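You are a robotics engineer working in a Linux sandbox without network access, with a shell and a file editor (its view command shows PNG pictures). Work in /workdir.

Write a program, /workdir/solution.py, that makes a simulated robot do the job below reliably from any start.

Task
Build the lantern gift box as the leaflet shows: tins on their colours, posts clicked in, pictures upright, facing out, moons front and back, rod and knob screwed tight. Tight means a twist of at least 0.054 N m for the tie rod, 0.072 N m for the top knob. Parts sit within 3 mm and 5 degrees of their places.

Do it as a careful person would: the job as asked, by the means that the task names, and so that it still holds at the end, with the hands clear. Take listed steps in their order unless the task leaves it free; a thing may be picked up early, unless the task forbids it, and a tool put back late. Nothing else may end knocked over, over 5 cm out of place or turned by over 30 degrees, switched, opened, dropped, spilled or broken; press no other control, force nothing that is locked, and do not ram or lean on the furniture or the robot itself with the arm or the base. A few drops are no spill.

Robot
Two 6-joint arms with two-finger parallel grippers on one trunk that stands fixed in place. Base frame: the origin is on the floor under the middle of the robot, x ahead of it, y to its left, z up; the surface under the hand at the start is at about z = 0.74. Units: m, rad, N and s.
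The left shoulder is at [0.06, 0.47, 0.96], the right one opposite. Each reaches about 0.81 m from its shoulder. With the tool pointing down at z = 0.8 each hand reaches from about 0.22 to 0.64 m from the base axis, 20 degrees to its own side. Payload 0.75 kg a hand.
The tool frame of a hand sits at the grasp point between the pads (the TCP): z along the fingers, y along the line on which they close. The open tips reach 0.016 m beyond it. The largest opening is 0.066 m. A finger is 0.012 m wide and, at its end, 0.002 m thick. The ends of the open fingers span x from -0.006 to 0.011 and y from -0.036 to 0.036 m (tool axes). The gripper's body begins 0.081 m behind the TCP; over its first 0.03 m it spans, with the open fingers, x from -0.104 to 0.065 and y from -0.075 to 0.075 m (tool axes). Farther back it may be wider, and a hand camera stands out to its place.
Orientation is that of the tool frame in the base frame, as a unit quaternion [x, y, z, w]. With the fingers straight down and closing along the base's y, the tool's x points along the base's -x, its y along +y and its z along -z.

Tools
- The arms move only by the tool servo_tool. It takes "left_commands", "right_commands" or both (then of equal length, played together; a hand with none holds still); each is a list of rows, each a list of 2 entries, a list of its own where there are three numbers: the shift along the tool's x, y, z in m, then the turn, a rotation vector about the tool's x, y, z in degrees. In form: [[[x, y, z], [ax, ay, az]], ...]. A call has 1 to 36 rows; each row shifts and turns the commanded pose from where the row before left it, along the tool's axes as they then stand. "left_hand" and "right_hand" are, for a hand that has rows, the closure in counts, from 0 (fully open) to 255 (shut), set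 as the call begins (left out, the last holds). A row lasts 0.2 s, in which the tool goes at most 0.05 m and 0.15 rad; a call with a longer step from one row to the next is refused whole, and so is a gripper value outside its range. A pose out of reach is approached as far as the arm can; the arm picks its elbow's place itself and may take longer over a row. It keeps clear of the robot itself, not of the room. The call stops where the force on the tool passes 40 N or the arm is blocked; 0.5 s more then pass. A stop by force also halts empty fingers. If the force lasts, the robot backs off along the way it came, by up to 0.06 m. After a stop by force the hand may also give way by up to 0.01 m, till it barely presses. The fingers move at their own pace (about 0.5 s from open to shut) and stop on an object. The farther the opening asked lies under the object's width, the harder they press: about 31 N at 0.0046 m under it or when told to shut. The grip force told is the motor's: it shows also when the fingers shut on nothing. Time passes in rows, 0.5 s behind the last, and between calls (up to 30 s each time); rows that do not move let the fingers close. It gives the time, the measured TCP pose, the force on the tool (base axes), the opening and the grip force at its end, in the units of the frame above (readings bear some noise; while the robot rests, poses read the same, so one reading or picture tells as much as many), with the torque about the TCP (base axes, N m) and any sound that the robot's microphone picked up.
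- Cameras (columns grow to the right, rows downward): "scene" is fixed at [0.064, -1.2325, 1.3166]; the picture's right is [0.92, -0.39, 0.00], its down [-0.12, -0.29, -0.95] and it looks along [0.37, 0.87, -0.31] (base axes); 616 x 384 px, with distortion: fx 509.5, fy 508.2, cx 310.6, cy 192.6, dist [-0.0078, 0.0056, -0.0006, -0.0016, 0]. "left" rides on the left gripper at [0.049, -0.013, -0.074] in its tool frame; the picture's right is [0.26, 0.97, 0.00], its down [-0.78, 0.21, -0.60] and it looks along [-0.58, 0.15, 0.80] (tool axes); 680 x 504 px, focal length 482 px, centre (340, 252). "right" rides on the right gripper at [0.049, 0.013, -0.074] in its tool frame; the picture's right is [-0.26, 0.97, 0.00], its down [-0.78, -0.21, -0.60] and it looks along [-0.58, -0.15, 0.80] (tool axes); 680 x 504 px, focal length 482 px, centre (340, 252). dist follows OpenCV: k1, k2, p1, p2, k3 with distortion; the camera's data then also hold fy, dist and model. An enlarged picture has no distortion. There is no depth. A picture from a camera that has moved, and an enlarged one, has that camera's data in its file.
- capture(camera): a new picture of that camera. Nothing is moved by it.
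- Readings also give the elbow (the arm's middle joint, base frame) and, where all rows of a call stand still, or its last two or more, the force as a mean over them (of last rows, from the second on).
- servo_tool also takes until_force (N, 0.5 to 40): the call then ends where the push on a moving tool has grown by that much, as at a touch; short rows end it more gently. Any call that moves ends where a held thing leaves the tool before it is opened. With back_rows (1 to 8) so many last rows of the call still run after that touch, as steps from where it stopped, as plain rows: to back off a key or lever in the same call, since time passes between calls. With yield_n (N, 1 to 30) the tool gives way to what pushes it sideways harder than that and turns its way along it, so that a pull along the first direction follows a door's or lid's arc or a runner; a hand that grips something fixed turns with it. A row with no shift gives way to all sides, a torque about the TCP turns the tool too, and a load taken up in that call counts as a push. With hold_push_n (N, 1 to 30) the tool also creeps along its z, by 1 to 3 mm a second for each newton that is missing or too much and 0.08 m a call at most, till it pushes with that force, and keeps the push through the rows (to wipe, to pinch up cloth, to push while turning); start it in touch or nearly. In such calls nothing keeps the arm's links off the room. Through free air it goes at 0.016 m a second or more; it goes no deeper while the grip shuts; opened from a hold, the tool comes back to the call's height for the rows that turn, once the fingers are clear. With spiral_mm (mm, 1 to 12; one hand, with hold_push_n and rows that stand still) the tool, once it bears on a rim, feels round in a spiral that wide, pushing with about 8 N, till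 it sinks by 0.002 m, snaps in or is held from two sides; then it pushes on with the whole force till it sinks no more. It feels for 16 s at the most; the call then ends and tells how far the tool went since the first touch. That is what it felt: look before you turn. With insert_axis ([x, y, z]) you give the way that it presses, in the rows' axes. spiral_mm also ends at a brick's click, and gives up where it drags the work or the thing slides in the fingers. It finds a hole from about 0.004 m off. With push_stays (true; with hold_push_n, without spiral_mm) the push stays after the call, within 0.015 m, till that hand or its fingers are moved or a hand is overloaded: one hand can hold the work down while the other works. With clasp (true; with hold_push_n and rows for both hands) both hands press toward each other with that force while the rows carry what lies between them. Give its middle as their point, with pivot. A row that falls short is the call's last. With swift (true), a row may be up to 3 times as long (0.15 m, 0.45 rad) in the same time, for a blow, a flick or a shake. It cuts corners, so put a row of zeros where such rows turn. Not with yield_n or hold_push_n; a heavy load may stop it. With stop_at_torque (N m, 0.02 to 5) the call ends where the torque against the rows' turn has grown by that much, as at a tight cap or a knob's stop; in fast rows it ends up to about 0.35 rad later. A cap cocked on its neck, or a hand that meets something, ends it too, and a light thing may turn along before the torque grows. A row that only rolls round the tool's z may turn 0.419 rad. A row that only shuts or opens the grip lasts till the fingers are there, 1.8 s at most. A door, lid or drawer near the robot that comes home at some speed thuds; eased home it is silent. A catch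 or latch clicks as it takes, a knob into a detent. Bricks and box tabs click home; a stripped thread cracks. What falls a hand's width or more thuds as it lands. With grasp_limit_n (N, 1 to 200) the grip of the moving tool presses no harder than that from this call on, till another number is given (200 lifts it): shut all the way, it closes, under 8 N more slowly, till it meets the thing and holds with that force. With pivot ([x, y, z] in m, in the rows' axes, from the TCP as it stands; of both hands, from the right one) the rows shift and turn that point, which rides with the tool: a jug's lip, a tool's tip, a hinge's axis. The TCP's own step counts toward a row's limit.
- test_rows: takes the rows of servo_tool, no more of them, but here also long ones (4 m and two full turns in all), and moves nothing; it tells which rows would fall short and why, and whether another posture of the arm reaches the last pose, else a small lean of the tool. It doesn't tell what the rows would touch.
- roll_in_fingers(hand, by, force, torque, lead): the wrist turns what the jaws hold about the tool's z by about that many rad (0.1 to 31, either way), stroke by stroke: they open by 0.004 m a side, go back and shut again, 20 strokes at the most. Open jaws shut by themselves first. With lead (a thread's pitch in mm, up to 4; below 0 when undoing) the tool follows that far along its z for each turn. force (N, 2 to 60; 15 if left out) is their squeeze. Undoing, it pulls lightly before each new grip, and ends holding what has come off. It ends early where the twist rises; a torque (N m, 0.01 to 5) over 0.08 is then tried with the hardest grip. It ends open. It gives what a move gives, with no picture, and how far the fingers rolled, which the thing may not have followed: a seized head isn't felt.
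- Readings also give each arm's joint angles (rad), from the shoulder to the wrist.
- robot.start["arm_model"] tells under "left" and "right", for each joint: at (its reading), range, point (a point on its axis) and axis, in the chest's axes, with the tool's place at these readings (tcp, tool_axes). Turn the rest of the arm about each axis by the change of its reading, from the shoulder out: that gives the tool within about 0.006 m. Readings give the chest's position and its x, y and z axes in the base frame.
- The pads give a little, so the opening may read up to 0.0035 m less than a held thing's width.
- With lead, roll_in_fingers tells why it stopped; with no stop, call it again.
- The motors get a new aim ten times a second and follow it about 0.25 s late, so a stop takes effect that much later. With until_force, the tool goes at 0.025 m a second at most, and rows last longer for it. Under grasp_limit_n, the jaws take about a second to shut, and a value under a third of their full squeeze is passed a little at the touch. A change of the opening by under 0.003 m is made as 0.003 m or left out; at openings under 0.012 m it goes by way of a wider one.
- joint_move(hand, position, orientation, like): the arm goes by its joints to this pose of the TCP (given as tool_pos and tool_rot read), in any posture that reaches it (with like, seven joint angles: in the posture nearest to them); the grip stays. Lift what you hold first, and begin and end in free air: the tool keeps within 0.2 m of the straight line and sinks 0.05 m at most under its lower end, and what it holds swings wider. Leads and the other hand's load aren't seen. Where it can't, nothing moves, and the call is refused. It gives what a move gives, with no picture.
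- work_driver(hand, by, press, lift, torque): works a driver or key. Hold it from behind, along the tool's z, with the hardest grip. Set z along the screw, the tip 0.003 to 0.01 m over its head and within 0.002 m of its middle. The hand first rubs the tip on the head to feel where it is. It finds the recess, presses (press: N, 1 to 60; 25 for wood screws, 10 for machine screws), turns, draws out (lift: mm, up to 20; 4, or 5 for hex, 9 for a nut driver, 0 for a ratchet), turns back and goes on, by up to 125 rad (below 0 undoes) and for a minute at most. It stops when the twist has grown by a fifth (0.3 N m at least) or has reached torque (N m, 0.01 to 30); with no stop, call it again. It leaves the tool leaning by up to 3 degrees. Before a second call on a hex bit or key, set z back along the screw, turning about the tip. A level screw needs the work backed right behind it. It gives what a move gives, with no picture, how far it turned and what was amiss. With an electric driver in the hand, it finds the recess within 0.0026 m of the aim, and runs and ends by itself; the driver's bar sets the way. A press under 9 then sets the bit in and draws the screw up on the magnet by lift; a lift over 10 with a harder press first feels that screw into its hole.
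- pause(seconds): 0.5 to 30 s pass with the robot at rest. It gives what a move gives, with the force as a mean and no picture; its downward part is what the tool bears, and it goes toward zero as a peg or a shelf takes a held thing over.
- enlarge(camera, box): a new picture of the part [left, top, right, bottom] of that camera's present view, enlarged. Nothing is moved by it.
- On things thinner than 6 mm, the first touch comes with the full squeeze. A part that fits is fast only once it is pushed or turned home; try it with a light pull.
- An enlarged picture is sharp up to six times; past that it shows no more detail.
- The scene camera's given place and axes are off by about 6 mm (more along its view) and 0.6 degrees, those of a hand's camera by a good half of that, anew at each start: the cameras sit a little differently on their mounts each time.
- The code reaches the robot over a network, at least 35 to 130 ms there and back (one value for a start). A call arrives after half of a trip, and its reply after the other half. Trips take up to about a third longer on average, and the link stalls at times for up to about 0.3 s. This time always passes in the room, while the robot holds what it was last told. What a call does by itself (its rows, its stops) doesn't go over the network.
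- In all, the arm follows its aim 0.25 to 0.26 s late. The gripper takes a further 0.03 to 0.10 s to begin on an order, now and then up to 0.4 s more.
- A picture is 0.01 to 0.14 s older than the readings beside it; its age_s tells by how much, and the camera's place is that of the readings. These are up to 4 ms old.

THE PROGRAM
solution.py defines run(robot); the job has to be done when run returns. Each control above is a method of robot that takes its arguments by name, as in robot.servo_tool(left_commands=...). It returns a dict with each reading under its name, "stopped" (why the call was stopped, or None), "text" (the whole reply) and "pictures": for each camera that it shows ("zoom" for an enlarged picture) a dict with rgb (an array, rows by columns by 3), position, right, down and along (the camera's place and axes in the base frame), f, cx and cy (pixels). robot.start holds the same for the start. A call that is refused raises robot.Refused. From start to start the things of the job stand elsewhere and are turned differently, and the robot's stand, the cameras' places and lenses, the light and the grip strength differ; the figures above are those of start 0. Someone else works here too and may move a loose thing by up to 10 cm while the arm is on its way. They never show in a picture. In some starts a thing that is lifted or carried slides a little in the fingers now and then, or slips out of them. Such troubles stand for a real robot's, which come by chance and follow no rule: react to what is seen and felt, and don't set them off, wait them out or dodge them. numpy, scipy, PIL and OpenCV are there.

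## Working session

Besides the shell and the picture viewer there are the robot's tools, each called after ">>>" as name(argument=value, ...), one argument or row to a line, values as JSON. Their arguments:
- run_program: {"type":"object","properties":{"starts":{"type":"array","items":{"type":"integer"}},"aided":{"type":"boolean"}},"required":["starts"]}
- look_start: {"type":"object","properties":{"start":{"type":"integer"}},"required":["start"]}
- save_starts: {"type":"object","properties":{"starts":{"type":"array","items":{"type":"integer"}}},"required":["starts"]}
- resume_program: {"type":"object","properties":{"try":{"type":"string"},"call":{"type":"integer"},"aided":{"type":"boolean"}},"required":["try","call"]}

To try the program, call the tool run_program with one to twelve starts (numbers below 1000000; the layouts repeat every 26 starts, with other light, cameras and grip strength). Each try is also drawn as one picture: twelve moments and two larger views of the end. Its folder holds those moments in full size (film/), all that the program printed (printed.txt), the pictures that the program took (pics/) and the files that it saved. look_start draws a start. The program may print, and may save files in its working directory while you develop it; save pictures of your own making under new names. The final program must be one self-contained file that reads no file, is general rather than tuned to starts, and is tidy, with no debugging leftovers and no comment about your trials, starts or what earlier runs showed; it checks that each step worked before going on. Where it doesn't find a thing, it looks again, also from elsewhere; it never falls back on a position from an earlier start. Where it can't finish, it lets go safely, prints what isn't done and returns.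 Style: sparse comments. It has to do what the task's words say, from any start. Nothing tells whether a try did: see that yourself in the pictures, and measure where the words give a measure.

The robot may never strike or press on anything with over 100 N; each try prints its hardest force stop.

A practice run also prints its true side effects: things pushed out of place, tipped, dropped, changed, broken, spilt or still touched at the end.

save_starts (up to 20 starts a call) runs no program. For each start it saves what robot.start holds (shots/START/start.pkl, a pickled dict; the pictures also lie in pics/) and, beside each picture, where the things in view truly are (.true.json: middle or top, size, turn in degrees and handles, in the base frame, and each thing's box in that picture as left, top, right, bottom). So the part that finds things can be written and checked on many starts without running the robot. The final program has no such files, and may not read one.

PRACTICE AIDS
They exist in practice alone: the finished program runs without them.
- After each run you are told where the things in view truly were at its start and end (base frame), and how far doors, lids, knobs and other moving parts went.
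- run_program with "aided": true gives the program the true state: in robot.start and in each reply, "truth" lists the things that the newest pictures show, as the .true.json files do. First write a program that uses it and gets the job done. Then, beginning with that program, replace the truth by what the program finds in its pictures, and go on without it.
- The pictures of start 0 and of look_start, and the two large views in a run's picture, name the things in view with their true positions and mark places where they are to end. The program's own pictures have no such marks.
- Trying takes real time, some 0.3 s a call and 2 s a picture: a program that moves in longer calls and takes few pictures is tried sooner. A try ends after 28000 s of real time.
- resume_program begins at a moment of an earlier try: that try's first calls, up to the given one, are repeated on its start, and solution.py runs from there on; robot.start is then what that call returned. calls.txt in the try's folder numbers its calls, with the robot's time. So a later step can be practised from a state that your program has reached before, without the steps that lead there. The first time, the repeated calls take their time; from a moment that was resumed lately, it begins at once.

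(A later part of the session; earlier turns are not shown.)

```bash
cd /workdir && wc -l src/*.py && cat src/h_run.py
```

```text
   131 src/a_geom.py
   501 src/b_vision.py
   154 src/c_parts.py
   373 src/d_arm.py
   318 src/e_cell.py
   357 src/f_find.py
   800 src/g_job.py
    78 src/h_run.py
  2712 total
class Lantern(Job):
    done = 0

    def steps(self):
        step = functools.partial
        return [("finding the rack", self.survey_rack), ("finding the base", self.survey_base),
                ("finding the roofs", step(self.find_roofs, self.roofs)), ("the base", self.place_base),
                *[(f"the {colour} tin", step(self.place_tin, i)) for i, colour in enumerate(COLOURS)],
                *[(f"post {i + 1}", step(self.place_post, i)) for i in range(4)],
                ("the tie rod", self.place_rod),
                *[(f"panel {n + 1}", step(self.place_panel, i)) for n, i in enumerate((1, 0, 3, 2))],
                ("the large roof", step(self.place_roof, self.roofs[0], LARGE_ROOF, 130)),
                ("the small roof", step(self.place_roof, self.roofs[1], SMALL_ROOF, 174)),
                ("the top knob", self.place_knob), ("putting the rack back", self.return_rack)]

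    def recover(self):
        """Gets the hands clear and finds what has gone astray."""
        for arm in self.arms:
            arm.ease()
            if arm.load is None and arm.opening < 0.05:
                arm.grip(arm.opening + 0.016)
            self.back_off(arm)
        while self.astray:
            body = self.astray[-1]
            if body in (self.base, self.rack):
                self.relocate(body)
            else:
                self.find_part(body)
            self.astray.remove(body)

    def persist(self, step):
        """Tries a step till it works, looking from other places each time; gives the last trouble if it never does."""
        self.stray, self.astray, last = 0.0, [], None
        for attempt in range(10):
            try:
                if attempt:
                    self.stray = self.dice.uniform(-18, 18) if attempt > 1 else 0.0
                    self.recover()
                if self.done > 3:
                    self.place_base(0.018)
                step()
                return None
            except Exception as trouble:
                last = trouble
                note("RETRY", trouble if isinstance(trouble, Trouble) else "CRASH " + repr(trouble), [f"{f.name}:{f.lineno}" for f in __import__("traceback").extract_tb(trouble.__traceback__)][1:])  #dbg
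                if isinstance(trouble, Missing) and trouble.body not in self.astray:
                    self.astray.append(trouble.body)
        return last

    def let_go(self, arm):
        """Puts what the hand holds back where it came from, and clears the hand."""
        self.astray = []
        self.recover()
        if arm.load is not None:
            part = arm.load
            self.put_down(arm, part, part.origin)
            self.recover()
        self.rest(arm)

    def build(self):
        steps = self.steps()
        while self.done < len(steps):
            note("STEP", self.done, steps[self.done][0])  #dbg
            trouble = self.persist(steps[self.done][1])
            if trouble:
                print(f"Stopped because {trouble}. Not done: {', '.join(name for name, _ in steps[self.done:])}.")
                break
            self.done += 1
            save(self, f"step{self.done}")  #dbg
        for arm in self.arms:
            try:
                self.let_go(arm)
            except Exception as trouble:
                print(f"The {arm.side} hand isn't parked because {trouble}.")


def run(robot):
    Lantern(robot).build()
```

```bash
cd /workdir && sed -n 1,520p src/g_job.py
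```

```text
# ---------------------------------------------------------------- the job

BENCH = np.array([0.28, 0.002])  # where both hands reach the box with their fingers upright
SPOTS = ((0.29, 0.22), (0.29, 0.28), (0.25, 0.25), (0.33, 0.25))  # free table beside it
CLEARINGS = ((0.31, 0.21), (0.31, 0.29), (0.31, 0.38), (0.46, -0.02), (0.44, -0.06))  # for fallen parts; both hands reach the last two


class Mouth:
    """Where a corner of a held part, its toe, enters a hole. Poses are mm and degrees from there, x toward the toe."""

    def __init__(self, arm, part, base, toe, depth, heading=None):
        self.arm, self.part, self.base = arm, part, base
        self.toe = level(*np.array(toe) * MM, np.arctan2(toe[1], toe[0]) if heading is None else heading)
        self.entry = shifted(part.goal, EZ * depth * MM) @ self.toe
        self.last, self.path = None, []

    @property
    def pose(self):
        return self.base.pose @ self.entry

    @property
    def state(self):
        return untwist(inv(self.pose) @ self.part.pose @ self.toe) / spread(1, 1)

    def tool(self, *x):
        return self.pose @ twist(np.r_[x, np.zeros(6 - len(x))] * spread(1, 1)) @ inv(self.part.T @ self.toe)

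    def shaft(self, start, end):
        return [self.tool(0, 0, z) for z in np.linspace(start, end, int(abs(end - start) / 50) + 2)]

    def hover(self, *x):
        self.arm.move(self.tool(*x), 0.005, still=2)
        self.arm.settle(self.tool(*x), self.pose[:3, 3], (1.2, 1.2, 2), 3)
        self.last = np.r_[self.state, 0, 0, 0]

    def push(self, *x, force=(0, 0, 0), wait=True, step=3.0):
        """Steers the toe toward a pose, with the arm's springs set to press it on with a force (N)."""
        x = np.r_[x, np.zeros(6 - len(x)), force]
        n = int(np.abs((x - self.last) * [1, 1, 1, 1, 1, 1, 3, 3, 1]).max() / step) + 1
        for y in np.linspace(self.last, x, n + 1)[1:]:
            strain = self.arm.strain(self.pose[:3, :3] @ y[6:], apply(self.pose, y[:3] * MM))
            self.path.append(self.arm.solve(self.tool(*y[:6])) + strain)
        self.last = x
        if wait:
            path, self.path = self.path, []
            if self.arm.follow(path, still=1, touching=True):
                self.last = np.r_[self.state, 0, 0, 0]
            note("      push", x[:6], x[6:], "->", self.state, self.arm.force)  #dbg
        return self.state

    def wiggle(self, z, enough):
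        """Pushes down, and to all sides in turn, till the toe has sunk far enough."""
        back = -3 * unit(self.push(0, 0, z, force=(0, 0, -1.5))[:2])
        for R in (np.eye(3), *quarters()[1:], 1.7 * np.eye(3)):
            if self.state[2] > enough:
                x, y = R[:2, :2] @ back
                self.push(x, y, z, force=(0.2 * x, 0.2 * y, -1.5))
        return self.state[2] <= enough

    def glide(self, depths):
        """Lets the part down in stages, as long as it runs freely."""
        for z in depths:
            sag = self.arm.sag
            stopped = self.arm.move(self.tool(0, 0, z), 0.006)
            note("      slide", self.state, self.arm.force)  #dbg
            if stopped or self.state[2] > z + 6:
                self.arm.sag = self.arm.sag if stopped else sag
                self.arm.ease()
                return

    def withdraw(self, height):
        self.arm.ease()
        self.arm.lift((height - min(self.state[2], 0)) * MM, step=0.004, still=3)


def way_through(*stops):
    return [blend(a, b, s) for a, b in zip(stops, stops[1:])
            for s in np.linspace(0, 1, int(norm(untwist(inv(a) @ b) * [1, 1, 1, 0, 0, 0.15]) / 0.012) + 2)[1:]]


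class Job(Kit):
    def reach_for(self, arms, body, holds, poses, tilts=(10, 20, 30, 36, 44)):
        """Goes over the best of the holds (cost, the fingertips' place, width) to drag a body by from the first pose through the rest."""
        grips = []
        for arm, (cost, hold, width), tilt in itertools.product(arms, holds, tilts):
            R = hold[:3, :3] @ aim(0, tilt * DEG)
            G = frame(hold[:3, 3] - R @ FINGERTIP, R)
            path = arm.sweep([shifted(poses[0], EZ * 0.04) @ G] + [shifted(T @ G, EZ * 0.002) for T in poses])
            share = (len(path) - 2) / (len(poses) - 1)
            if arm.load is None and share > 0.3 and self.gap(arm, path[1], [body, *arm.mate.bodies], width + 0.02) > 0.002:
                cost += tilt + 20 * np.abs(path)[:, 3].max() + 100 * arms.index(arm) + (share < 1) * (150 - 100 * share)
                grips.append((cost, arm, G, width, path))
        if not grips:
            raise NoGrip(f"the {body.name} is out of reach")
        _, arm, G, width, path = min(grips, key=lambda g: g[0])
        note("   hold", arm.side, G[:3, 3] / MM, G[:3, 2], len(path) - 1, len(poses))  #dbg
        self.rest(arm.mate)
        arm.grip(width + 0.025)
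        self.travel(arm, path[0])
        return arm, G, width, path

    def slide(self, arms, body, holds, poses):
        """Pinches a body and drags it over the table through these poses."""
        start = body.T
        arm, G, width, path = self.reach_for(arms, body, holds, [start] + poses)
        self.confirm(arm, body)
        arm.settle(shifted(start @ G, EZ * 0.026), within=(2, 2, 3))
        arm.move(start @ G, 0.005)
        arm.settle(start @ G, within=(2, 2, 1.5))
        arm.grip(0.0)
        note("pinch", arm.opening, arm.force)  #dbg
        if abs(arm.opening - width) > 0.008:
            raise Missing(body, "isn't between the fingers")
        self.calibration.forget(body)
        try:
            arm.drag(path[2:])
        finally:
            T = arm.pose @ inv(G)
            body.T = level(*T[:2, 3], start[2, 3], yaw_of(T))
        arm.ease()
        arm.grip(width + 0.02)
        arm.lift(0.05)
        arm.grip(0.066)

    def way_to_bench(self):
        """Poses of the base on its way along the rack to the bench."""
        base, start = self.base, self.base.T
        square_on = yaw_of(start) - wrap(yaw_of(start) - yaw_of(self.rack.T), np.pi / 2)
        end = level(*BENCH, TABLE + FEET, yaw_of(start) - wrap(yaw_of(start), np.pi / 2))
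        x = apply(inv(self.rack.T), start[:3, 3])[0]
        skin = base.shape.skin[base.shape.skin[:, 2] > 0.01]

        def lane(y):
            return [level(*apply(self.rack.T, (at, y, 0))[:2], TABLE + FEET, square_on) for at in (x - 0.02, min(x - 0.03, -0.225))]

        def risk(poses):
            room = [min(b.shape.gap(apply(inv(b.pose) @ T, skin), 0.03) for b in self.things if not b.rides_on(base)) for T in poses]
            return np.sum(np.exp(-np.array(room) / 0.005) + 0.01)
        return min([way_through(start, end)] + [way_through(start, *lane(y), end) for y in np.arange(-0.24, -0.3, -0.01)], key=risk)

    def place_base(self, within=0.007):
        """Slides the base to the bench, by the web between two wells or by something on it, and measures it there."""
        base, turns = self.base, [frame(R=R) for R in quarters()]
        for attempt in range(3):
            if norm(base.place[:2] - BENCH) < (0.007 if attempt else within) and abs(wrap(yaw_of(base.T), np.pi / 2)) < 7 * DEG:
                return
            holds = [(3 * side, A @ frame(np.array([side * WELL, 0, DECK - 9]) * MM), 0.017) for A in turns for side in (-1, 1)]
            holds += [(40 * (1 + (part.name == "tin")), part.T @ frame(EZ * (part.shape.skin[:, 2].max() - 0.02)) @ A, part.width)
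                      for part in self.family(base, ("base", "panel")) for A in turns]
            self.slide([self.right, self.left], base, holds, self.way_to_bench())
            for arm in (self.right, self.left):
                if arm.load is None:
                    self.rest(arm.mate)
                    looks = [((-70 * arm.sign,), 0.28, (15,)), ((-130 * arm.sign, -120 * arm.sign), 0.28, (10,))]
                    self.calibrate(arm, base, self.family(base, ["panel"]), EZ * DECK * MM, looks, 1)
            note("   bench", base.place / MM, yaw_of(base.T) / DEG)  #dbg

    def slide_rack(self, goal):
        """Slides the rack by the web between two of its empty holes."""
        webs = [(-y / 5, frame(np.array([TIN_SLOTS[0][0], y, RACK_TOP - 7]) * MM), 0.025) for y in (-68, 0, 68)]
        self.slide([self.left], self.rack, webs, way_through(self.rack.T, goal))
        self.relocate(self.rack)
        note("   rack at", self.rack.place / MM, yaw_of(self.rack.T) / DEG, "for", goal[:2, 3] / MM, yaw_of(goal) / DEG)  #dbg

    def bring_rack(self, panel, grips):
        """Draws the rack nearer and turns it a little, if the panel is beyond the arm's reach."""
        rack, arm = self.rack, self.left

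        def stretch(T, panel):
            return min(arm.chain.stretch(shifted(T @ panel.slot @ G, EZ * 0.03)) for G in grips)
        for attempt in range(3):
            if panel.parent is not rack or stretch(rack.T, panel) < 0.972:
                return
            self.rack_home = rack.T if self.rack_home is None else self.rack_home
            shifts = sorted(itertools.product(range(0, -120, -5), range(0, 100, 5)), key=norm)
            goals = (level(*rack.place[:2] + np.array(shift) * MM, TABLE, 15 * DEG) for shift in shifts)
            goal = next((T for T in goals if all(stretch(T, other) < 0.95 for other in self.panels if other.parent is rack)
                         and self.base.shape.gap(apply(inv(self.base.T) @ T, rack.shape.skin), 0.03) > 0.02), None)
            if goal is None:
                raise Trouble("the panels are out of reach")
            self.slide_rack(goal)

    def return_rack(self):
        for attempt in range(3):
            if self.rack_home is None or norm(untwist(inv(self.rack_home) @ self.rack.T) / spread(20, 12)) < 1:
                return
            self.slide_rack(self.rack_home)

    def grasp(self, arm, part, G, opening, axial=False):
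        T = part.pose @ G
        back = (-T[:3, 2] if axial else EZ) * (apply(part.pose, part.shape.skin)[:, 2].max() - T[2, 3] + 0.026)
        arm.grip(opening)
        self.travel(arm, arm.solve(shifted(T, back), np.zeros(6)))
        self.confirm(arm, part)
        T = part.pose @ G
        arm.settle(shifted(T, back), within=(1.5, 1.5, 6), tries=3)
        arm.move(T, 0.01, still=2)
        arm.settle(T, within=(1.5, 1.5, 3), tries=3)
        before = arm.pose  #dbg
        arm.grip(0.0)
        note("   gripped", arm.opening / MM, untwist(inv(before) @ arm.pose) / spread(1, 1))  #dbg
        if not 0.4 * part.width < arm.opening < part.width + 0.004:
            raise Missing(part, "isn't between the fingers")

    @staticmethod
    def shut_on(arm, pose, G):
        """The pose in the hand of a part that stood so, once the fingers have centred it."""
        return twist(untwist(inv(arm.pose) @ pose @ G) * [1, 0, 1, 0, 1, 0]) @ inv(G)

    def take(self, arm, part, options, opening, lifts, release=None, axial=False):
        """Picks a part up by the best of the options; gives the grip and the place that go with it."""
        G, place = self.choose(arm, part, options, opening, lifts, release)
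        self.grasp(arm, part, G, opening, axial)
        part.origin, stocked = part.pose, part.parent is self.rack
        part.parent, part.T, arm.load = arm.hand, self.shut_on(arm, part.origin, G), part
        arm.lift(lifts[0])
        if not stocked:
            self.back_off(arm)
        return G, place

    def hold(self, arm, part, options, opening, lifts, release=None):
        """Gets a part into the hand, with a grip that serves to build it in."""
        if arm.load is None or part.grip is None:
            self.stand(part)
            part.grip, place = self.take(arm, part, options, opening, lifts, release)
            part.goal = inv(self.base.pose) @ place
        elif self.has_slid(part):
            self.regrip(arm, part)

    def stand(self, part):
        """Sees to it that a part stands free and upright."""
        for arm in self.arms:
            if arm.load is part:
                self.put_down(arm, part, part.origin)
        for attempt in range(4):
            if part.pose[2, 2] > 0.95:
                if part.parent is None:
                    part.T = part.T @ level(0, 0, 0, wrap(yaw_of(part.T), np.pi / 2) - yaw_of(part.T))
                return
            try:
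                self.turn_up(self.left, part)
            except NoGrip:
                self.turn_up(self.right, part)
        raise Trouble(f"the {part.name} won't stand")

    def turn_up(self, arm, part):
        """Takes a lying part with the hand tilted one way, and stands it on the table with the hand tilted the other.

        Where there is no room for that, it is laid down where there is.
        """
        radius, length, opening = part.width / 2, part.shape.skin[:, 2].max(), part.width + 0.02
        roll = turn_about(part.T[:3, 2], part.T[:3, 0], 0.05 * rot(EZ * (arm.heading(part.place) + 4 * self.stray) * DEG)[:, 0] - EZ)
        part.T = part.T @ level(0, 0, 0, roll - wrap(roll, np.pi / 2) * (part.name == "post"))

        def grip(share, tilt, roll, side=0.0):
            R = aim(0, tilt * DEG, roll * DEG)
            dip = 0.01 * R[0, 2] + 0.005 * abs(R[0, 0])
            pad = EZ * share * length - EX * max(0, dip - radius + 0.001)
            return level(0, 0, 0, side * DEG) @ frame(pad - R @ (FINGERTIP - EZ * 0.01), R)

        def room(numbers):
            q = arm.chain.solve(shifted(part.T, EZ * 0.006) @ grip(*numbers), 0.0, 0.98)
            return -1 if q is None else self.gap(arm, q, arm.mate.bodies, opening, 0.006)
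        plain = list(itertools.product((0.3, 0.5, 0.7, 0.85), (10, 25, 38, 48, 58, 70, 90, 110, 130), (0, 180), [0]))
        odd = self.dice.uniform((0.12, 10, 0, -35), (0.88, 150, 2, 35), (1200, 4)) * (1, 1, 1, part.name != "post")
        odd[:, 2] = odd[:, 2] // 1 * 180
        grips = [(300 * abs(x[0] - 0.55) * length + 0.3 * abs(x[1] - 55) + abs(x[3]), grip(*x)) for x in plain + sorted(odd, key=room)[-16:]]
        places = []
        for spot, yaw in itertools.product(CLEARINGS if arm is self.left else CLEARINGS[-2:], range(0, 360, 30)):
            standing = level(*spot, TABLE, yaw * DEG)
            lying = standing @ frame(EZ * radius, rot(EY * np.pi / 2)) @ frame(-EZ * length / 2)
            ease = max(self.ease_of(self.left, [shifted(lying, EZ * 0.006) @ grip(0.5, 53, roll)], [part], opening) for roll in (0, 180))
            places += [(cost + 10 * self.whim(), T) for cost, T in ((0, standing), (300 - 20 * ease, lying))
                       if cost < 400 and self.room_for(part, T, 0.03) > 0.02]
        options = [(a + b, G, T) for a, G in grips for b, T in places if (T @ G)[2, 2] < -0.3]
        part.grip = None
        self.put_down(arm, part, self.take(arm, part, options, opening, (0.05, 0.04))[1])

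    def has_slid(self, part):
        change = untwist(part.T @ part.grip)
        return norm(change[:3]) > 0.011 or norm(change[3:]) > {"rod": 2.5, "knob": 6}.get(part.name, 9) * DEG

    def mind(self, arm, part, floor=0.0):
        if self.watch(arm, part, floor) < 0.35:
            raise Trouble(f"the {part.name} doesn't show in the fingers")
        if self.has_slid(part):
            raise Trouble(f"the {part.name} has slid in the fingers")

    def regrip(self, arm, part, stance=np.eye(4)):
        """Stands the part on the table, where the loosened fingers keep it upright while they go over to its grip."""
        held, G, opening = stance @ inv(part.T), stance @ part.grip, part.width + 0.011
        spots = [level(x, y, TABLE, yaw * DEG) for x, y in SPOTS for yaw in range(-180, 180, 30)] if arm is self.left else [part.origin]
        spot = max(spots, key=lambda S: self.ease_of(arm, [shifted(S, EZ * 0.035) @ held] + [S @ blend(held, G, s) for s in (0, 0.5, 1)], opening=opening)
                   + self.room_for(part, S @ stance, 0.02) / MM + self.whim())
        note("   spot", spot[:3, 3], yaw_of(spot) / DEG)  #dbg
        self.travel(arm, arm.solve(shifted(spot, EZ * 0.035) @ held, np.zeros(6)))
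        arm.grip(0.0, 10)
        arm.move(shifted(spot, -EZ * 0.001) @ held, 0.005, still=2)
        stood = part.pose @ inv(stance)
        note("   stood", untwist(inv(spot) @ stood) / spread(1, 1), arm.force)  #dbg
        spot = level(*stood[:2, 3], spot[2, 3], yaw_of(stood))
        arm.ease()
        if part.name in ("post", "rod"):
            arm.grip(0.0, 4)
        else:
            arm.grip(opening)
        arm.move(spot @ G, 0.01, still=2)
        arm.settle(spot @ G, within=(1.5, 1.5, 2), tries=3)
        part.T = self.shut_on(arm, spot, G) @ stance
        arm.grip(0.0)
        arm.lift(0.03)

    def put_down(self, arm, part, place):
        T = shifted(place, EZ * -0.001) @ inv(part.T)
        self.travel(arm, arm.solve(shifted(T, EZ * 0.035), np.zeros(6)))
        arm.settle(shifted(T, EZ * 0.025), T[:3, 3], tries=2)
        for height in (0.005, 0.0, 0.0):
            if arm.move(shifted(T, EZ * height), 0.004, still=2) or arm.force[2] > 10:
                break
        note("   put", (arm.pose - T)[:3, 3] / MM, arm.force)  #dbg
        arm.ease()
        part.parent, part.T, arm.load = None, place, None
        arm.grip(part.width + 0.025)
        arm.lift(0.05)

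    def release(self, arm, part, opening, lift):
        T = arm.pose
        arm.ease()
        arm.load = None
        part.parent, part.T = self.base, part.goal
        arm.grip(opening)
        arm.lift(lift, T)
        if not self.seated(arm.mate, part):
            raise Missing(part, "isn't in its place")

    def observe(self, arm, points, poses, stay=True, rolls=(0,)):
        """Puts the other hand's camera where it sees the points and stays out of the way of these poses, also with the hand rolled."""
        closing = np.arctan2(poses[0][1, 1], poses[0][0, 1]) / DEG
        azimuths = sorted(range(20, 170, 10), key=lambda a: abs(wrap(arm.sign * a - closing, 180)) + 0.6 * abs(a - 90))
        ghosts = [body for T in poses for roll in rolls for body in arm.ghost(arm.solve(T, np.zeros(6)) + np.eye(6)[5] * roll * DEG)]
        if arm.mate.opening < 0.05:
            arm.mate.grip(0.066)
        waiting = arm.q
        self.travel(arm.mate, self.viewpoint(arm.mate, points, arm.sign * np.array(azimuths), (0.27, 0.32, 0.38), (15, 25, 5),
                                             (arm.load,), ghosts, stay and not self.stray), still=4)
        if np.abs(arm.q - waiting).max() > 0.05:
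            self.travel(arm, waiting, make_way=False)

    def ease_of(self, arm, poses, ignore=(), opening=None):
        """Room and comfort of the arm at these poses; higher is better."""
        joints = [arm.chain.solve(T, 0.0, 0.98) for T in poses]
        if any(q is None for q in joints):
            return -np.inf
        return min(self.gap(arm, q, [*ignore, *arm.mate.bodies], opening, 0.01, False) / MM
                   - abs(q[3]) - 3 * arm.chain.stretch(T) - 4 * max(0, 0.7 - q[4]) - 20 * max(0, abs(q[5]) - 2.4) for q, T in zip(joints, poses))

    def lead_in(self, arm, part, depth, toes, lean, dip):
        """Dips a leaning part's lowest corner into its hole, draws it against the wall, and rights it there."""
        mouth = max((Mouth(arm, part, self.base, toe, depth) for toe in toes),
                    key=lambda m: self.ease_of(arm, [m.tool(-4.5, 0, 32, 0, lean), m.tool(0, 0, 0, 0, lean)], [self.base])
                    + self.whim())
        note("   lean toward", mouth.pose[:3, 0])  #dbg
        hole = apply(self.base.pose @ part.goal, EZ * depth * MM)
        points = [hole + EZ * z + 0.008 * np.array([a, b, 0]) for a, b in CORNERS for z in (0.002, 0.025, 0.05)]
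        self.travel(arm, arm.solve(mouth.tool(-4.5, 0, 32, 0, lean), np.zeros(6)))
        self.observe(arm, points, [mouth.tool(5, 0, -3, 0, lean), arm.pose, *mouth.shaft(-depth, 66)])
        aside = 0.0
        for attempt in range(4):
            self.mind(arm, part)
            mouth.hover(-4.5, 0, 5, 0, lean)
            mouth.push(-4.5, 0, -dip, 0, lean)
            mouth.push(0, 0, -dip - 0.5, 0, lean, wait=False)
            for push in (1.2, 2.2, 3.2):
                if mouth.push(0, 0, -dip - 0.5, 0, lean, force=(push, 0, -1.5))[0] > -1.5:
                    break
            if norm(mouth.state[:2]) < 7:
                mouth.push(0, 0, -dip - 1, 0, 0.7 * lean, force=(1.5, 0, -3.5), wait=False)
                mouth.push(0, aside, -dip - 2, force=(1.5, 0, -3.5), wait=False)
                for sway in ((0, -2), (2, 0), (-2, 0), (0, 2), (0, -3.5)):
                    state = mouth.push(0, aside, -8, *sway, force=(0.8, 0, -3))
                    if norm(state[:2]) > 10:
                        break
                    if state[2] < -5:
                        return mouth
                    aside = np.clip(aside - 0.25 * state[1], -4, 4)
            mouth.withdraw(20)
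        raise Trouble(f"the {part.name} doesn't go in")

    def place_tin(self, i):
        arm, tin = self.left, self.tins[i]
        if tin.parent is self.base:
            return
        grips = [(tilt - 2 * depth, frame(EZ * (TIN_HEIGHT - depth) * MM, aim(heading * DEG, tilt * DEG)))
                 for heading in (-60, -30, 0, 30) for tilt in (5, 15, 25) for depth in (12, 22)]
        places = [self.base.pose @ level(*self.wells[i], k * np.pi / 4) for k in range(8)]
        self.hold(arm, tin, [(*grip, place) for grip in grips for place in places], 0.056, (0.04, 0.1), 0.05)
        mouth = self.lead_in(arm, tin, WELL_DEPTH, [rot(EZ * k * np.pi / 4) @ (20, 0, 0) for k in range(8)], 10, 4)
        mouth.push(0, 0, -WELL_DEPTH, force=(0, 0, -2))
        self.watch(arm, tin)
        note("   seen", mouth.state)  #dbg
        if norm(mouth.state[:2]) > 3.5 or mouth.state[2] > 3 - WELL_DEPTH:
            raise Trouble("a tin doesn't sink into its well")
        self.release(arm, tin, 0.05, 0.06)

    def place_post(self, i):
        arm, post = self.left, self.posts[i]
        if post.parent is not self.base:
            sockets = [np.array(corner) * MM for corner in square(SOCKET, DECK - TENON)]
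            socket = max((p for p in sockets if all(norm(other.T[:3, 3] - p) > 0.01 for other in self.posts[:i])),
                         key=lambda p: apply(self.base.pose, p) @ [0.2, 1, 0])
            grips = [(tilt + h / 3, frame(EZ * h * MM, aim(heading * DEG, tilt * DEG)))
                     for heading in (-90, 0, 90) for tilt in (0, 5, 12, 20, 28) for h in (90, 110, 125)]
            places = [self.base.pose @ level(*socket, k * np.pi / 2) for k in range(4)]
            self.hold(arm, post, [(*grip, place) for grip in grips for place in places], 0.034, (0.045, 0.08))
            mouth = self.lead_in(arm, post, TENON, square(5.9, 0), 15, 2.4)
            arm.snapped = False
            for force in (8, 13, 18, 23, 28):
                if mouth.push(0, 0, -TENON, force=(0, 0, -force))[2] < -TENON - 4 or arm.snapped:
                    break
            note("   snapped", arm.snapped, force, mouth.state)  #dbg
            post.fast = arm.snapped
            if not post.fast:
                self.watch(arm, post)
                if norm(mouth.state[:2]) > 3 or mouth.state[2] > -7:
                    raise Trouble("a post doesn't sink into its socket")
            self.release(arm, post, 0.034, 0.17 - post.grip[2, 3])
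        if not post.fast:
            self.press_home(arm, post)

    def press_home(self, arm, post):
        """Presses on a post's top with the shut fingers till it clicks."""
        top, R = apply(post.pose, EZ * POST_HEIGHT * MM), (post.pose @ post.grip)[:3, :3]
        T = frame(top - R @ FINGERTIP, R)
        self.travel(arm, arm.solve(shifted(T, EZ * 0.02), np.zeros(6)))
        arm.grip(0.0)
        arm.settle(shifted(T, EZ * 0.008), top + EZ * 0.008, (1, 1, 3), 4)
        arm.snapped = False
        arm.follow(arm.line(T, 0.003), touching=True)
        for force in (8, 14, 20, 26, 32):
            if arm.snapped or arm.follow([arm.solve(T) + arm.strain(-force * EZ, top)], touching=True):
                break
        note("   pressed", arm.snapped, force, arm.force, untwist(inv(T) @ arm.pose) / spread(1, 1))  #dbg
        arm.ease()
        arm.lift(0.025)
        post.fast = arm.snapped
        if not post.fast:
            raise Trouble("a post doesn't click")

    def seek(self, mouth):
        """Rubs a held nut over the end of its screw till it drops on."""
        arm, part = mouth.arm, mouth.part
        for attempt in range(6):
            self.mind(arm, part)
            mouth.hover(0, 0, 3)
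            mouth.push(0, 0, 0, wait=False)
            depth = mouth.push(0, 0, -0.5, force=(0, 0, -2))[2]
            for n, x in enumerate((0, 0.8, 1.6, 0, -0.8, -1.6)):
                if depth > -1.3:
                    depth = mouth.push(x, 2.5 * (-1) ** n, -1, force=(0, 0.7 * (-1) ** n, -2), step=1.5)[2]
            mouth.push(0, 0, -2.5, force=(0, 0, -5 if depth < -1.3 else -2))
            self.mind(arm, part, 0.007)
            note("   seen", mouth.state)  #dbg
            if -6 < mouth.state[2] < -1.8 and norm(mouth.state[:2]) < 2.5:
                part.parent, part.T, arm.load = self.base, part.goal, None
                return
            mouth.withdraw(8)
        raise Trouble(f"the {part.name} doesn't find its thread")

    def screw(self, arm, part, free_run, tight, squeeze=200):
        """Screws a part down; near its seat in short strokes, since slipping fingers soon wander off it."""
        height, twists = (part.pose @ part.grip)[2, 3] + 0.006, []

        def centre(within):
            arm.settle(frame((*self.base.place[:2], height), aim(yaw_of(arm.pose @ frame(R=aim(0).T)))), within=(within, within, 4), tries=3)
        while len(twists) < 32:
            turn, before = min(2.7 - arm.wound, max(0.45, free_run - part.turned)), arm.wound
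            if turn > 0.5:
                if arm.roll(turn, turn / (2 * np.pi) * MM, 0.2, stop_at_torque=0.04):
                    free_run = min(free_run, part.turned + 6)
                else:
                    part.drags.append(arm.torque[2])
            else:
                arm.roll(turn, 0.0, 0.06)
                twists.append(arm.torque[2] - np.median(part.drags or [0.1]))
            part.turned += arm.wound - before
            note("   turned", round(part.turned, 2), arm.torque[2], arm.opening, np.array(twists[-1:]))  #dbg
            arm.grip(part.width + 0.02)
            if len(twists) > 3 and np.mean(twists[-4:]) > 0.8 * tight and sorted(twists)[-2] > 1.3 * tight:
                break
            if arm.wound > 2.1:
                centre(3)
                arm.roll(-2.7 - arm.wound)
            centre(1.3)
            arm.grip(0.0, squeeze)
            if arm.opening < 0.4 * part.width:
                raise Missing(part, "isn't between the fingers")
            arm.follow([arm.q + arm.strain(-4 * EZ, arm.pose[:3, 3])], touching=True, still=0)
        else:
            arm.grip(part.width + 0.02)
            if np.mean(twists[-12:]) < 0.7 * tight:
                raise Trouble(f"the {part.name} doesn't get tight")
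        arm.lift(part.shape.skin[:, 2].max() + 0.025 - part.grip[2, 3])
        if not self.seated(arm.mate, part):
            raise Missing(part, "isn't in its place")

    def place_rod(self):
        arm, rod = self.left, self.rod
        if rod.parent is self.base:
            self.grasp(arm, rod, rod.grip, 0.034)
        else:
            square_on, foot = wrap(yaw_of(self.base.T), np.pi / 2), apply(self.base.pose, EZ * DECK * MM)
            options = [(h / 3, frame(EZ * h * MM, aim(heading * DEG)), level(*foot, square_on - heading * DEG))
                       for heading in range(-180, 180, 15) for h in (162, 175, 190)]
            self.hold(arm, rod, options, 0.034, (0.035, 0.08))
            mouth = Mouth(arm, rod, self.base, (0, 0, 0), STUD, square_on - yaw_of(self.base.pose @ rod.goal))
            self.travel(arm, arm.solve(mouth.tool(0, 0, 75), np.zeros(6)))
            self.observe(arm, [mouth.pose[:3, 3] + np.array(p) * MM for z in (2, 20, 40) for p in square(4, z)], mouth.shaft(-8, 70), rolls=range(0, 360, 45))
            self.mind(arm, rod)
            mouth.hover(0, 0, 14)
            self.seek(mouth)
```

```bash
cd /workdir && sed -n 520,800p src/g_job.py
```

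```text
            self.seek(mouth)
        self.screw(arm, rod, 35, 0.054)

    @staticmethod
    def edge_grip(offset, tilt, depth):
        """On a panel's top edge, the hand tilted in the panel's plane."""
        return frame(np.array([0, offset, PANEL_HEIGHT - depth]) * MM, aim(-np.pi / 2, tilt * DEG))

    def find_grooves(self, mouth, tip):
        """One low corner of the panel finds its groove first, then the other."""
        mouth.hover(-2, 0, 4, 0, tip)
        mouth.push(-2, 0, 0, 0, tip, wait=False)
        if not any(mouth.push(-2, y, -2, 0, tip, force=(0, 0.25 * y, -2), step=1.5)[2] < -2.5 for y in (0, 2.5, -2.5)):
            return False
        if not any(mouth.push(0.5, y, -7, 0, tip, force=(1.2, 0.2 * y, -1.5), step=1.5)[0] > -2 for y in (0, 2.5, -2.5)):
            return False
        for yaw in (0, 1.5, -1.5, 2.5, -2.5):
            state = mouth.push(0.5, 0, -9, 0, 0.5, yaw, force=(1.0, 0, -2), step=1.0)
            if state[2] + 2.1 * state[4] < -3:
                break
        self.watch(mouth.arm, mouth.part)
        x, y, z, _, tip, yaw = mouth.state
        note("   seen", mouth.state)  #dbg
        return (max(z, z + 2.1 * tip) < -2 and max(abs(x), abs(y), abs(y - 2.1 * yaw)) < 5
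                and mouth.push(0, 0, -18, force=(0, 0, -1.5), step=5)[2] < -13)

    def slot_panel(self, arm, panel):
        depth, tip = POST_HEIGHT - TENON, 3.0
        mouth = max((Mouth(arm, panel, self.base, (0, y, 0), depth) for y in (-60.4, 60.4)),
                    key=lambda m: self.ease_of(arm, [m.tool(-2, 0, 24, 0, tip)]))
        self.travel(arm, arm.solve(mouth.tool(-2, 0, 24, 0, tip), np.zeros(6)))
        points = [apply(mouth.pose, np.array([x, y, z]) * MM) for x in (5, -10, -110, -126) for y in (-4, 4) for z in (2, 40)]
        self.observe(arm, points, mouth.shaft(10, -depth), False)
        for attempt in range(4):
            self.mind(arm, panel)
            if self.find_grooves(mouth, tip):
                break
            mouth.withdraw(12)
        else:
            raise Trouble("a panel doesn't find its grooves")
        mouth.glide((-35, -55, -75, -95, -112, 5 - depth))
        self.watch(arm, panel)
        note("   seen", mouth.state)  #dbg
        if mouth.state[2] > 10 - depth or norm(mouth.state[:2]) > 8:
            raise Trouble("a panel sticks in its grooves")
        self.release(arm, panel, 0.03, 0.05)

    @property
    def stop(self):
        """On the table, in the middle of the base's left side, x outward."""
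        return level(*self.base.place[:2], TABLE, np.pi / 2 + wrap(yaw_of(self.base.T), np.pi / 2)) @ frame(EX * 0.085)

    def wipe(self, panel, holds, *stops):
        """Draws the open fingertips through these poses, lightly pressed down; gives the pose that they got to."""
        arm, G, _, path = self.reach_for(self.arms, panel, holds, [stops[0]] + way_through(*stops), (0, 10, 20, 30))
        arm.wipe(path[1:])
        return arm.chain.pose(path[-1]) @ inv(G)

    def way_to_stop(self, panel, shift=0.0):
        """The room for steering a flat panel, by one of its edges, square against the base; and its poses on that way."""
        stop, ways = self.stop, []
        x, y, _ = apply(inv(stop), panel.middle + shift)
        with_fingers = np.array(ring(PANEL_HALF / MM, 8) + square(36, 8, 50)) * MM
        for yaw in turn_about(EZ, stop[:3, 0], panel.T[:3, 2]) % (np.pi / 2) - np.array([0, np.pi / 2]):
            pivot = frame(EY * np.sign(yaw) * np.clip((x - PANEL_HALF) / (abs(np.sin(yaw)) + 1e-6), 0, 0.16))
            arc = [level(x, y, 0.002, yaw) @ pivot @ level(0, 0, 0, -s * yaw) @ inv(pivot) for s in np.linspace(0, 1, 5)]
            poses = [stop @ T for T in arc + [level(PANEL_HALF, arc[-1][1, 3], 0.002)]]
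            room = min(self.rack.shape.gap(apply(inv(self.rack.T) @ T, with_fingers), 0.02) for T in poses)
            room = min(room, 0.04 - abs(arc[-1][1, 3]), x - PANEL_HALF + 0.015 - 0.11 * abs(np.sin(yaw)), apply(poses[0], 0.076 * EX)[0] - 0.235)
            ways.append((room - 0.003 * abs(yaw), yaw, poses))
        return max(ways, key=lambda way: way[0])

    def drag_panel(self, panel):
        """Presses the fingertips on a fallen panel and draws it to the free table beside the base."""
        up = panel.T[:3, 0] * np.sign(panel.T[2, 0])
        point = panel.middle + 0.0015 * up + (up[2] < 0.9) * 0.035 * unit(up * up[2] - EZ)
        shifts = [np.r_[spot - panel.middle[:2], 0] for spot in itertools.product(np.arange(0.25, 0.34, 0.01), np.arange(0.17, 0.36, 0.02))]
        shift = max(shifts, key=lambda shift: self.way_to_stop(panel, shift)[0] - 0.04 * norm(shift) + self.whim() * MM)
        swept = np.vstack([apply(panel.T, panel.shape.skin) + s * shift + 0.015 * EZ for s in np.linspace(0.2, 1, 9)])
        if self.base.shape.gap(apply(inv(self.base.T), swept), 0.01) < -0.008:
            raise Trouble("a fallen panel is hemmed in")
        holds = [(0, level(0, 0, 0, heading * DEG), 0.02) for heading in range(0, 360, 30)]
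        panel.T = self.wipe(panel, holds, frame(point), frame(point + shift + 0.005 * unit(shift))) @ frame(-point) @ panel.T

    def push_panel(self, panel, yaw, poses):
        holds = [(0, level(PANEL_HALF + 0.005, np.clip(-0.05 * yaw, -0.016, 0.016), 0, heading), 0.04) for heading in (0, np.pi)]
        try:
            self.wipe(panel, holds, poses[0] @ frame(0.01 * EX), *poses, *[poses[-1] @ frame(x * EX) for x in (-0.008, 0.015)])
        except NoGrip:
            return False
        panel.T = poses[-1] @ inv(poses[0]) @ panel.T
        self.relocate(self.base)
        return True

    def tip_up(self, arm, panel):
        """Tips a panel up about the edge that bears on the base, till the opposite one is between the fingers.

        A corner of the outer fingertip lifts that edge by friction, while the hand rocks to get the other corner under it.
        """
        opening, slope = 0.03, 65
        x, y, _ = apply(inv(self.stop), panel.middle)
        hinge = self.stop @ frame(EY * y)
        lying = np.rint(hinge[:3, :3].T @ panel.T[:3, :3])
        length = 2 * PANEL_HALF + 0.0036 * (2 * abs(lying[0, 2]) - 1)

        def tool(side, radius, rise, yaw=0.0, roll=0.0):
            R = rot(EZ * yaw * DEG) @ rot(EX * roll * DEG) @ rot(EY * (90 - slope) * DEG) @ aim(-side * np.pi / 2)
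            return hinge @ frame((length + radius) * rot(-EY * rise * DEG)[:, 0] - R @ (FINGERTIP + EY * side * opening / 2), R)
        ways = []
        for side, rock in itertools.product((1, -1), (1, -1)):
            stops = [shifted(tool(side, radius, rise, rock * yaw, rock * roll), EZ * 0.003) for radius, rise, yaw, roll in (
                (x + 0.009 - length / 2, 0, 8, 0), (-0.011, 0, 8, 0), (-0.013, 5, 8, 10), (-0.013, 11, 8, 30), (-0.013, 17, -16, 30),
                (-0.013, 35, -8, 15), (-0.014, slope - 10, 0, 0))]
            poses = [stops[0]] + [blend(a, b, s / n) for a, b, n in zip(stops, stops[1:], (5, 2, 3, 3, 5, 5)) for s in range(1, n + 1)]
            path = arm.sweep(poses, 0.0, 0.98)
            if len(path) == len(poses):
                room = min(self.gap(arm, q + arm.chain.strain(q, 10 * EZ), [panel], opening, 0.02, False) + 0.02 * (n < 11) for n, q in enumerate(path))
                note("      way", side, rock, room / MM, np.array(path).min(0), np.array(path).max(0))  #dbg
                ways.append((room - 0.002 * side * lying[2, 0] - 0.003 * np.abs(np.diff(path, axis=0)).sum(), side, path))
        if not ways:
            raise Trouble("the panel is out of reach")
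        _, side, path = max(ways, key=lambda way: way[0])
        arm.grip(opening)
        self.travel(arm, arm.solve(shifted(arm.chain.pose(path[0]), EZ * 0.04), path[0]))
        arm.touch(path[0])
        path = [q + arm.q - path[0] for q in path]
        self.calibration.forget(self.base)
        arm.follow([q + arm.strain(-2.5 * EZ) for q in path[1:6]], touching=True)
        note("      tip0", apply(inv(hinge) @ arm.pose, FINGERTIP + EY * side * opening / 2) / MM, arm.force)  #dbg
        arm.follow(path[6:], touching=True, pace=0.5)
        arm.grip(0.0)
        note("   gripped", arm.opening / MM)  #dbg
        if arm.opening < 0.4 * panel.width:
            raise Missing(panel, "isn't between the fingers")
        panel.origin = hinge @ frame(0.0015 * EX, rot(-EY * slope * DEG)) @ frame(EX * length / 2, lying) @ frame(-panel.shape.core)
        G = inv(panel.origin) @ tool(side, -0.014, slope) @ frame(EY * side * opening / 2)
        panel.parent, panel.T, arm.load = arm.hand, self.shut_on(arm, panel.origin, G), panel
        arm.move(shifted(arm.pose, 0.02 * (hinge[:3, 0] + EZ)), 0.005)

    def pick_up_panel(self, arm, panel):
        for attempt in range(7):
            (room, yaw, poses), (x, y, z) = self.way_to_stop(panel), apply(inv(self.stop), panel.middle)
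            if z < 0.006 and abs(x - PANEL_HALF) < 0.012 and abs(y) < 0.045 and abs(yaw) < 6 * DEG:
                return self.tip_up(arm, panel)
            if not (z < 0.006 and room > 0.001 and self.push_panel(panel, yaw, poses)):
                self.drag_panel(panel)
            self.find_loose(panel)
        raise Trouble("a fallen panel can't be picked up")

    def right_panel(self, arm, panel, side):
        """Stands a held panel on one edge after the other, the fingers going from corner to corner, till its foot is down."""
        core, wrist = frame(panel.shape.core), turn_about(EX, EZ, -panel.T[2, :3])
        for k in range(int(abs(wrist) / (np.pi / 2) + 0.38), 0, -1):
            up = np.sign(wrist) * k * np.pi / 2
            panel.grip = core @ frame(R=rot(EX * up * (1 - 0.5 / k))) @ side @ frame(EZ * 0.064, aim(-np.pi / 2))
            self.regrip(arm, panel, frame(EZ * (PANEL_HALF + 0.0018 * (-1) ** k), rot(-EX * up)) @ inv(core))
            panel.grip = None

    def place_panel(self, i):
        arm, panel = self.left, self.panels[i]
        if panel.parent is self.base:
            return
        if arm.load is None:
            sides = [frame(R=R) @ frame(np.array([-SOCKET, 0, DECK]) * MM) for R in quarters()]
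            sides = [T for T in sides if (abs(T[:3, 0] @ self.front) > 0.5) == (panel in self.moons)
                     and not any(other.parent is self.base and np.allclose(other.T, T) for other in self.panels)]
            panel.goal = min(sides, key=lambda T: apply(self.base.pose @ T, (0, 0, 0)) @ [-1, 1, 0])
            panel.grip = None
            options = [((offset == 0) * 5 - depth, self.edge_grip(offset, tilt, depth), None) for offset in (0, 20, 40) for tilt in (25, 35, 45) for depth in (9, 16)]
            self.bring_rack(panel, [G for _, G, _ in options])
            if panel.parent is None:
                core = frame(panel.shape.core)
                turns = [core @ frame(R=rot(EX * k * np.pi / 2) @ R) @ inv(core) for k in range(4) for R in quarters()[::2]]
                options = [(cost + 5 * (A[0, 0] < 0), A @ G, None) for A in turns if (panel.T @ A)[2, 2] > 0.6 for cost, G, _ in options]
            try:
                self.take(arm, panel, options, 0.04, (0.028, 0), axial=True)
            except NoGrip:
                if panel.parent is self.rack:
                    raise
                self.pick_up_panel(arm, panel)
        side = level(0, 0, 0, np.pi * (panel.T[1, 0] < 0))
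        self.right_panel(arm, panel, side)
        place = self.base.pose @ panel.goal

        def ease(G):
            return self.ease_of(arm, [shifted(place @ G, EZ * h) for h in (0.003, 0.157)], [panel], 0.012)
        if panel.grip is None or ease(panel.grip) == -np.inf:
            grips = [(depth, side @ self.edge_grip(offset, tilt, depth))
                     for offset in (-15, 0, 15) for tilt in (-35, -25, 25, 35, 45, 52) for depth in (9, 16)]
            panel.grip = max(grips, key=lambda g: 0.25 * g[0] + ease(g[1]))[1]
        note("   side", place[:3, 3], panel.grip[:3, 3] / MM, panel.grip[:3, 2])  #dbg
        if self.has_slid(panel):
            self.regrip(arm, panel)
        self.slot_panel(arm, panel)

    def place_roof(self, roof, size, rest):
        """Threads a roof over the rod, down to what it rests on, so many mm above the deck."""
        arm, depth, (_, _, eave, _, foot, _) = self.right, ROD_HEIGHT - rest, size
        if roof.parent is self.base:
            return
        if arm.load is None and roof.grip is None:
            self.find_roofs([roof])
        goal, opening, turns = frame(EZ * (DECK + rest - eave) * MM), roof.width + 0.02, [frame(R=R) for R in quarters()]
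        options = [(tilt, A @ frame(EZ * (foot + 17) * MM, aim(0, tilt * DEG)), self.base.pose @ goal @ B)
                   for A in turns for B in turns for tilt in range(5, 35, 5)]
        self.hold(arm, roof, options, opening, (0.06, (depth + 25) * MM))
        mouth = Mouth(arm, roof, self.base, (0, 0, eave), depth, 0.0)
        self.travel(arm, arm.solve(mouth.tool(0, 0, eave + 16), np.zeros(6)))
        points = [self.base.place + np.array(p) * MM for z in (DECK + 70, DECK + 135, DECK + ROD_HEIGHT + 20) for p in square(80, z)]
        self.observe(arm, points, mouth.shaft(20, -depth), False)
        for attempt in range(4):
            self.mind(arm, roof)
            mouth.hover(0, 0, 4)
            if mouth.wiggle(-6, -3.5) and mouth.wiggle(-26, -21.5):
                break
            mouth.withdraw(10)
        else:
            raise Trouble(f"the {roof.name} doesn't go over the rod")
        rim = eave - depth
        mouth.glide(np.linspace(-26, rim + 6, int(depth / 20) + 1)[1:])
        for attempt in range(3):
            self.watch(arm, roof)
            if mouth.state[2] > rim + 16:
                raise Trouble(f"the {roof.name} sticks on the rod")
            mouth.last = np.r_[mouth.state, 0, 0, 0]
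            if any(mouth.push(0, 0, rim - 3, 0, 0, yaw, force=(0, 0, -1.5), step=1.5)[2] < rim - 2 for yaw in (0, 1, -1, 2, -2, 3, -3)):
                mouth.push(0, 0, -depth, force=(0, 0, -3))
            self.watch(arm, roof)
            note("   seen", mouth.state)  #dbg
            if mouth.state[2] < 2.5 - depth:
                break
            arm.ease()
            arm.lift(0.005, step=0.004, still=2)
        else:
            raise Trouble(f"the {roof.name} doesn't settle")
        self.release(arm, roof, opening, (depth - foot + 30) * MM)

    def stand_knob(self):
        """Takes the lying knob with the hand tilted one way, and stands it on the table with the hand tilted the other."""
        arm, knob = self.right, self.knob
        middle, axis = apply(knob.T, KNOB_MIDDLE), knob.T[:3, 2]
        side = unit(np.cross(EZ, axis))
        R = np.c_[np.cross(side, axis), side, axis]
        knob.T = frame(middle - R @ KNOB_MIDDLE, R)

        def grip(tilt, roll):
            R = aim(0, tilt * DEG, roll)
            return frame(KNOB_MIDDLE - 0.009 * R[:, 2], R)
        spots = [level(0.31, y, TABLE, yaw * DEG) for y in (-0.27, -0.35) for yaw in range(0, 360, 30)]
        options = [(0, G, spot) for G in (grip(52, 0), grip(40, np.pi)) for spot in spots]
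        lying = [level(0.36, -0.3, TABLE + 0.0144, yaw * DEG) @ frame(R=rot(EY * np.pi / 2)) @ frame(-KNOB_MIDDLE) for yaw in (-45, 0, 60, 120)]
        options += [(200, grip(90, roll), place) for roll in (0, np.pi) for place in lying]
        knob.grip = None
        self.put_down(arm, knob, self.take(arm, knob, options, 0.056, (0.05, 0.04))[1])

    def place_knob(self):
        arm, knob = self.right, self.knob
        if knob.parent is self.base:
            self.grasp(arm, knob, knob.grip, 0.056)
        else:
            if knob not in self.things:
                self.find_knob()
            if arm.load is not None and knob.grip is None:
                self.put_down(arm, knob, knob.origin)
            for attempt in range(4):
                if arm.load is None and knob.T[2, 2] < 0.9:
                    self.stand_knob()
                    if not self.study_knob(apply(knob.T, KNOB_MIDDLE)):
                        raise Missing(knob)
            if arm.load is None:
                if knob.T[2, 2] < 0.9:
                    raise Trouble("the knob won't stand")
                knob.T = frame(apply(knob.T, KNOB_MIDDLE) - KNOB_MIDDLE)
            square_on, foot = wrap(yaw_of(self.base.T), np.pi / 2), apply(self.base.pose, EZ * (DECK + KNOB_SEAT) * MM)
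            options = [(0, frame(EZ * 0.028, aim(heading * DEG)), level(*foot, square_on - heading * DEG)) for heading in range(-180, 180, 15)]
            self.hold(arm, knob, options, 0.056, (0.04, 0.025))
            mouth = Mouth(arm, knob, self.base, (0, 0, 0), ROD_HEIGHT - KNOB_SEAT, square_on - yaw_of(self.base.pose @ knob.goal))
            self.travel(arm, arm.solve(mouth.tool(0, 0, 16), np.zeros(6)))
            self.observe(arm, [mouth.pose[:3, 3] + np.array(p) * MM for z in (-30, -5, 20) for p in square(16, z)], mouth.shaft(-8, 25), False, range(0, 360, 45))
            self.seek(mouth)
        self.screw(arm, knob, 39, 0.072, 14)
```

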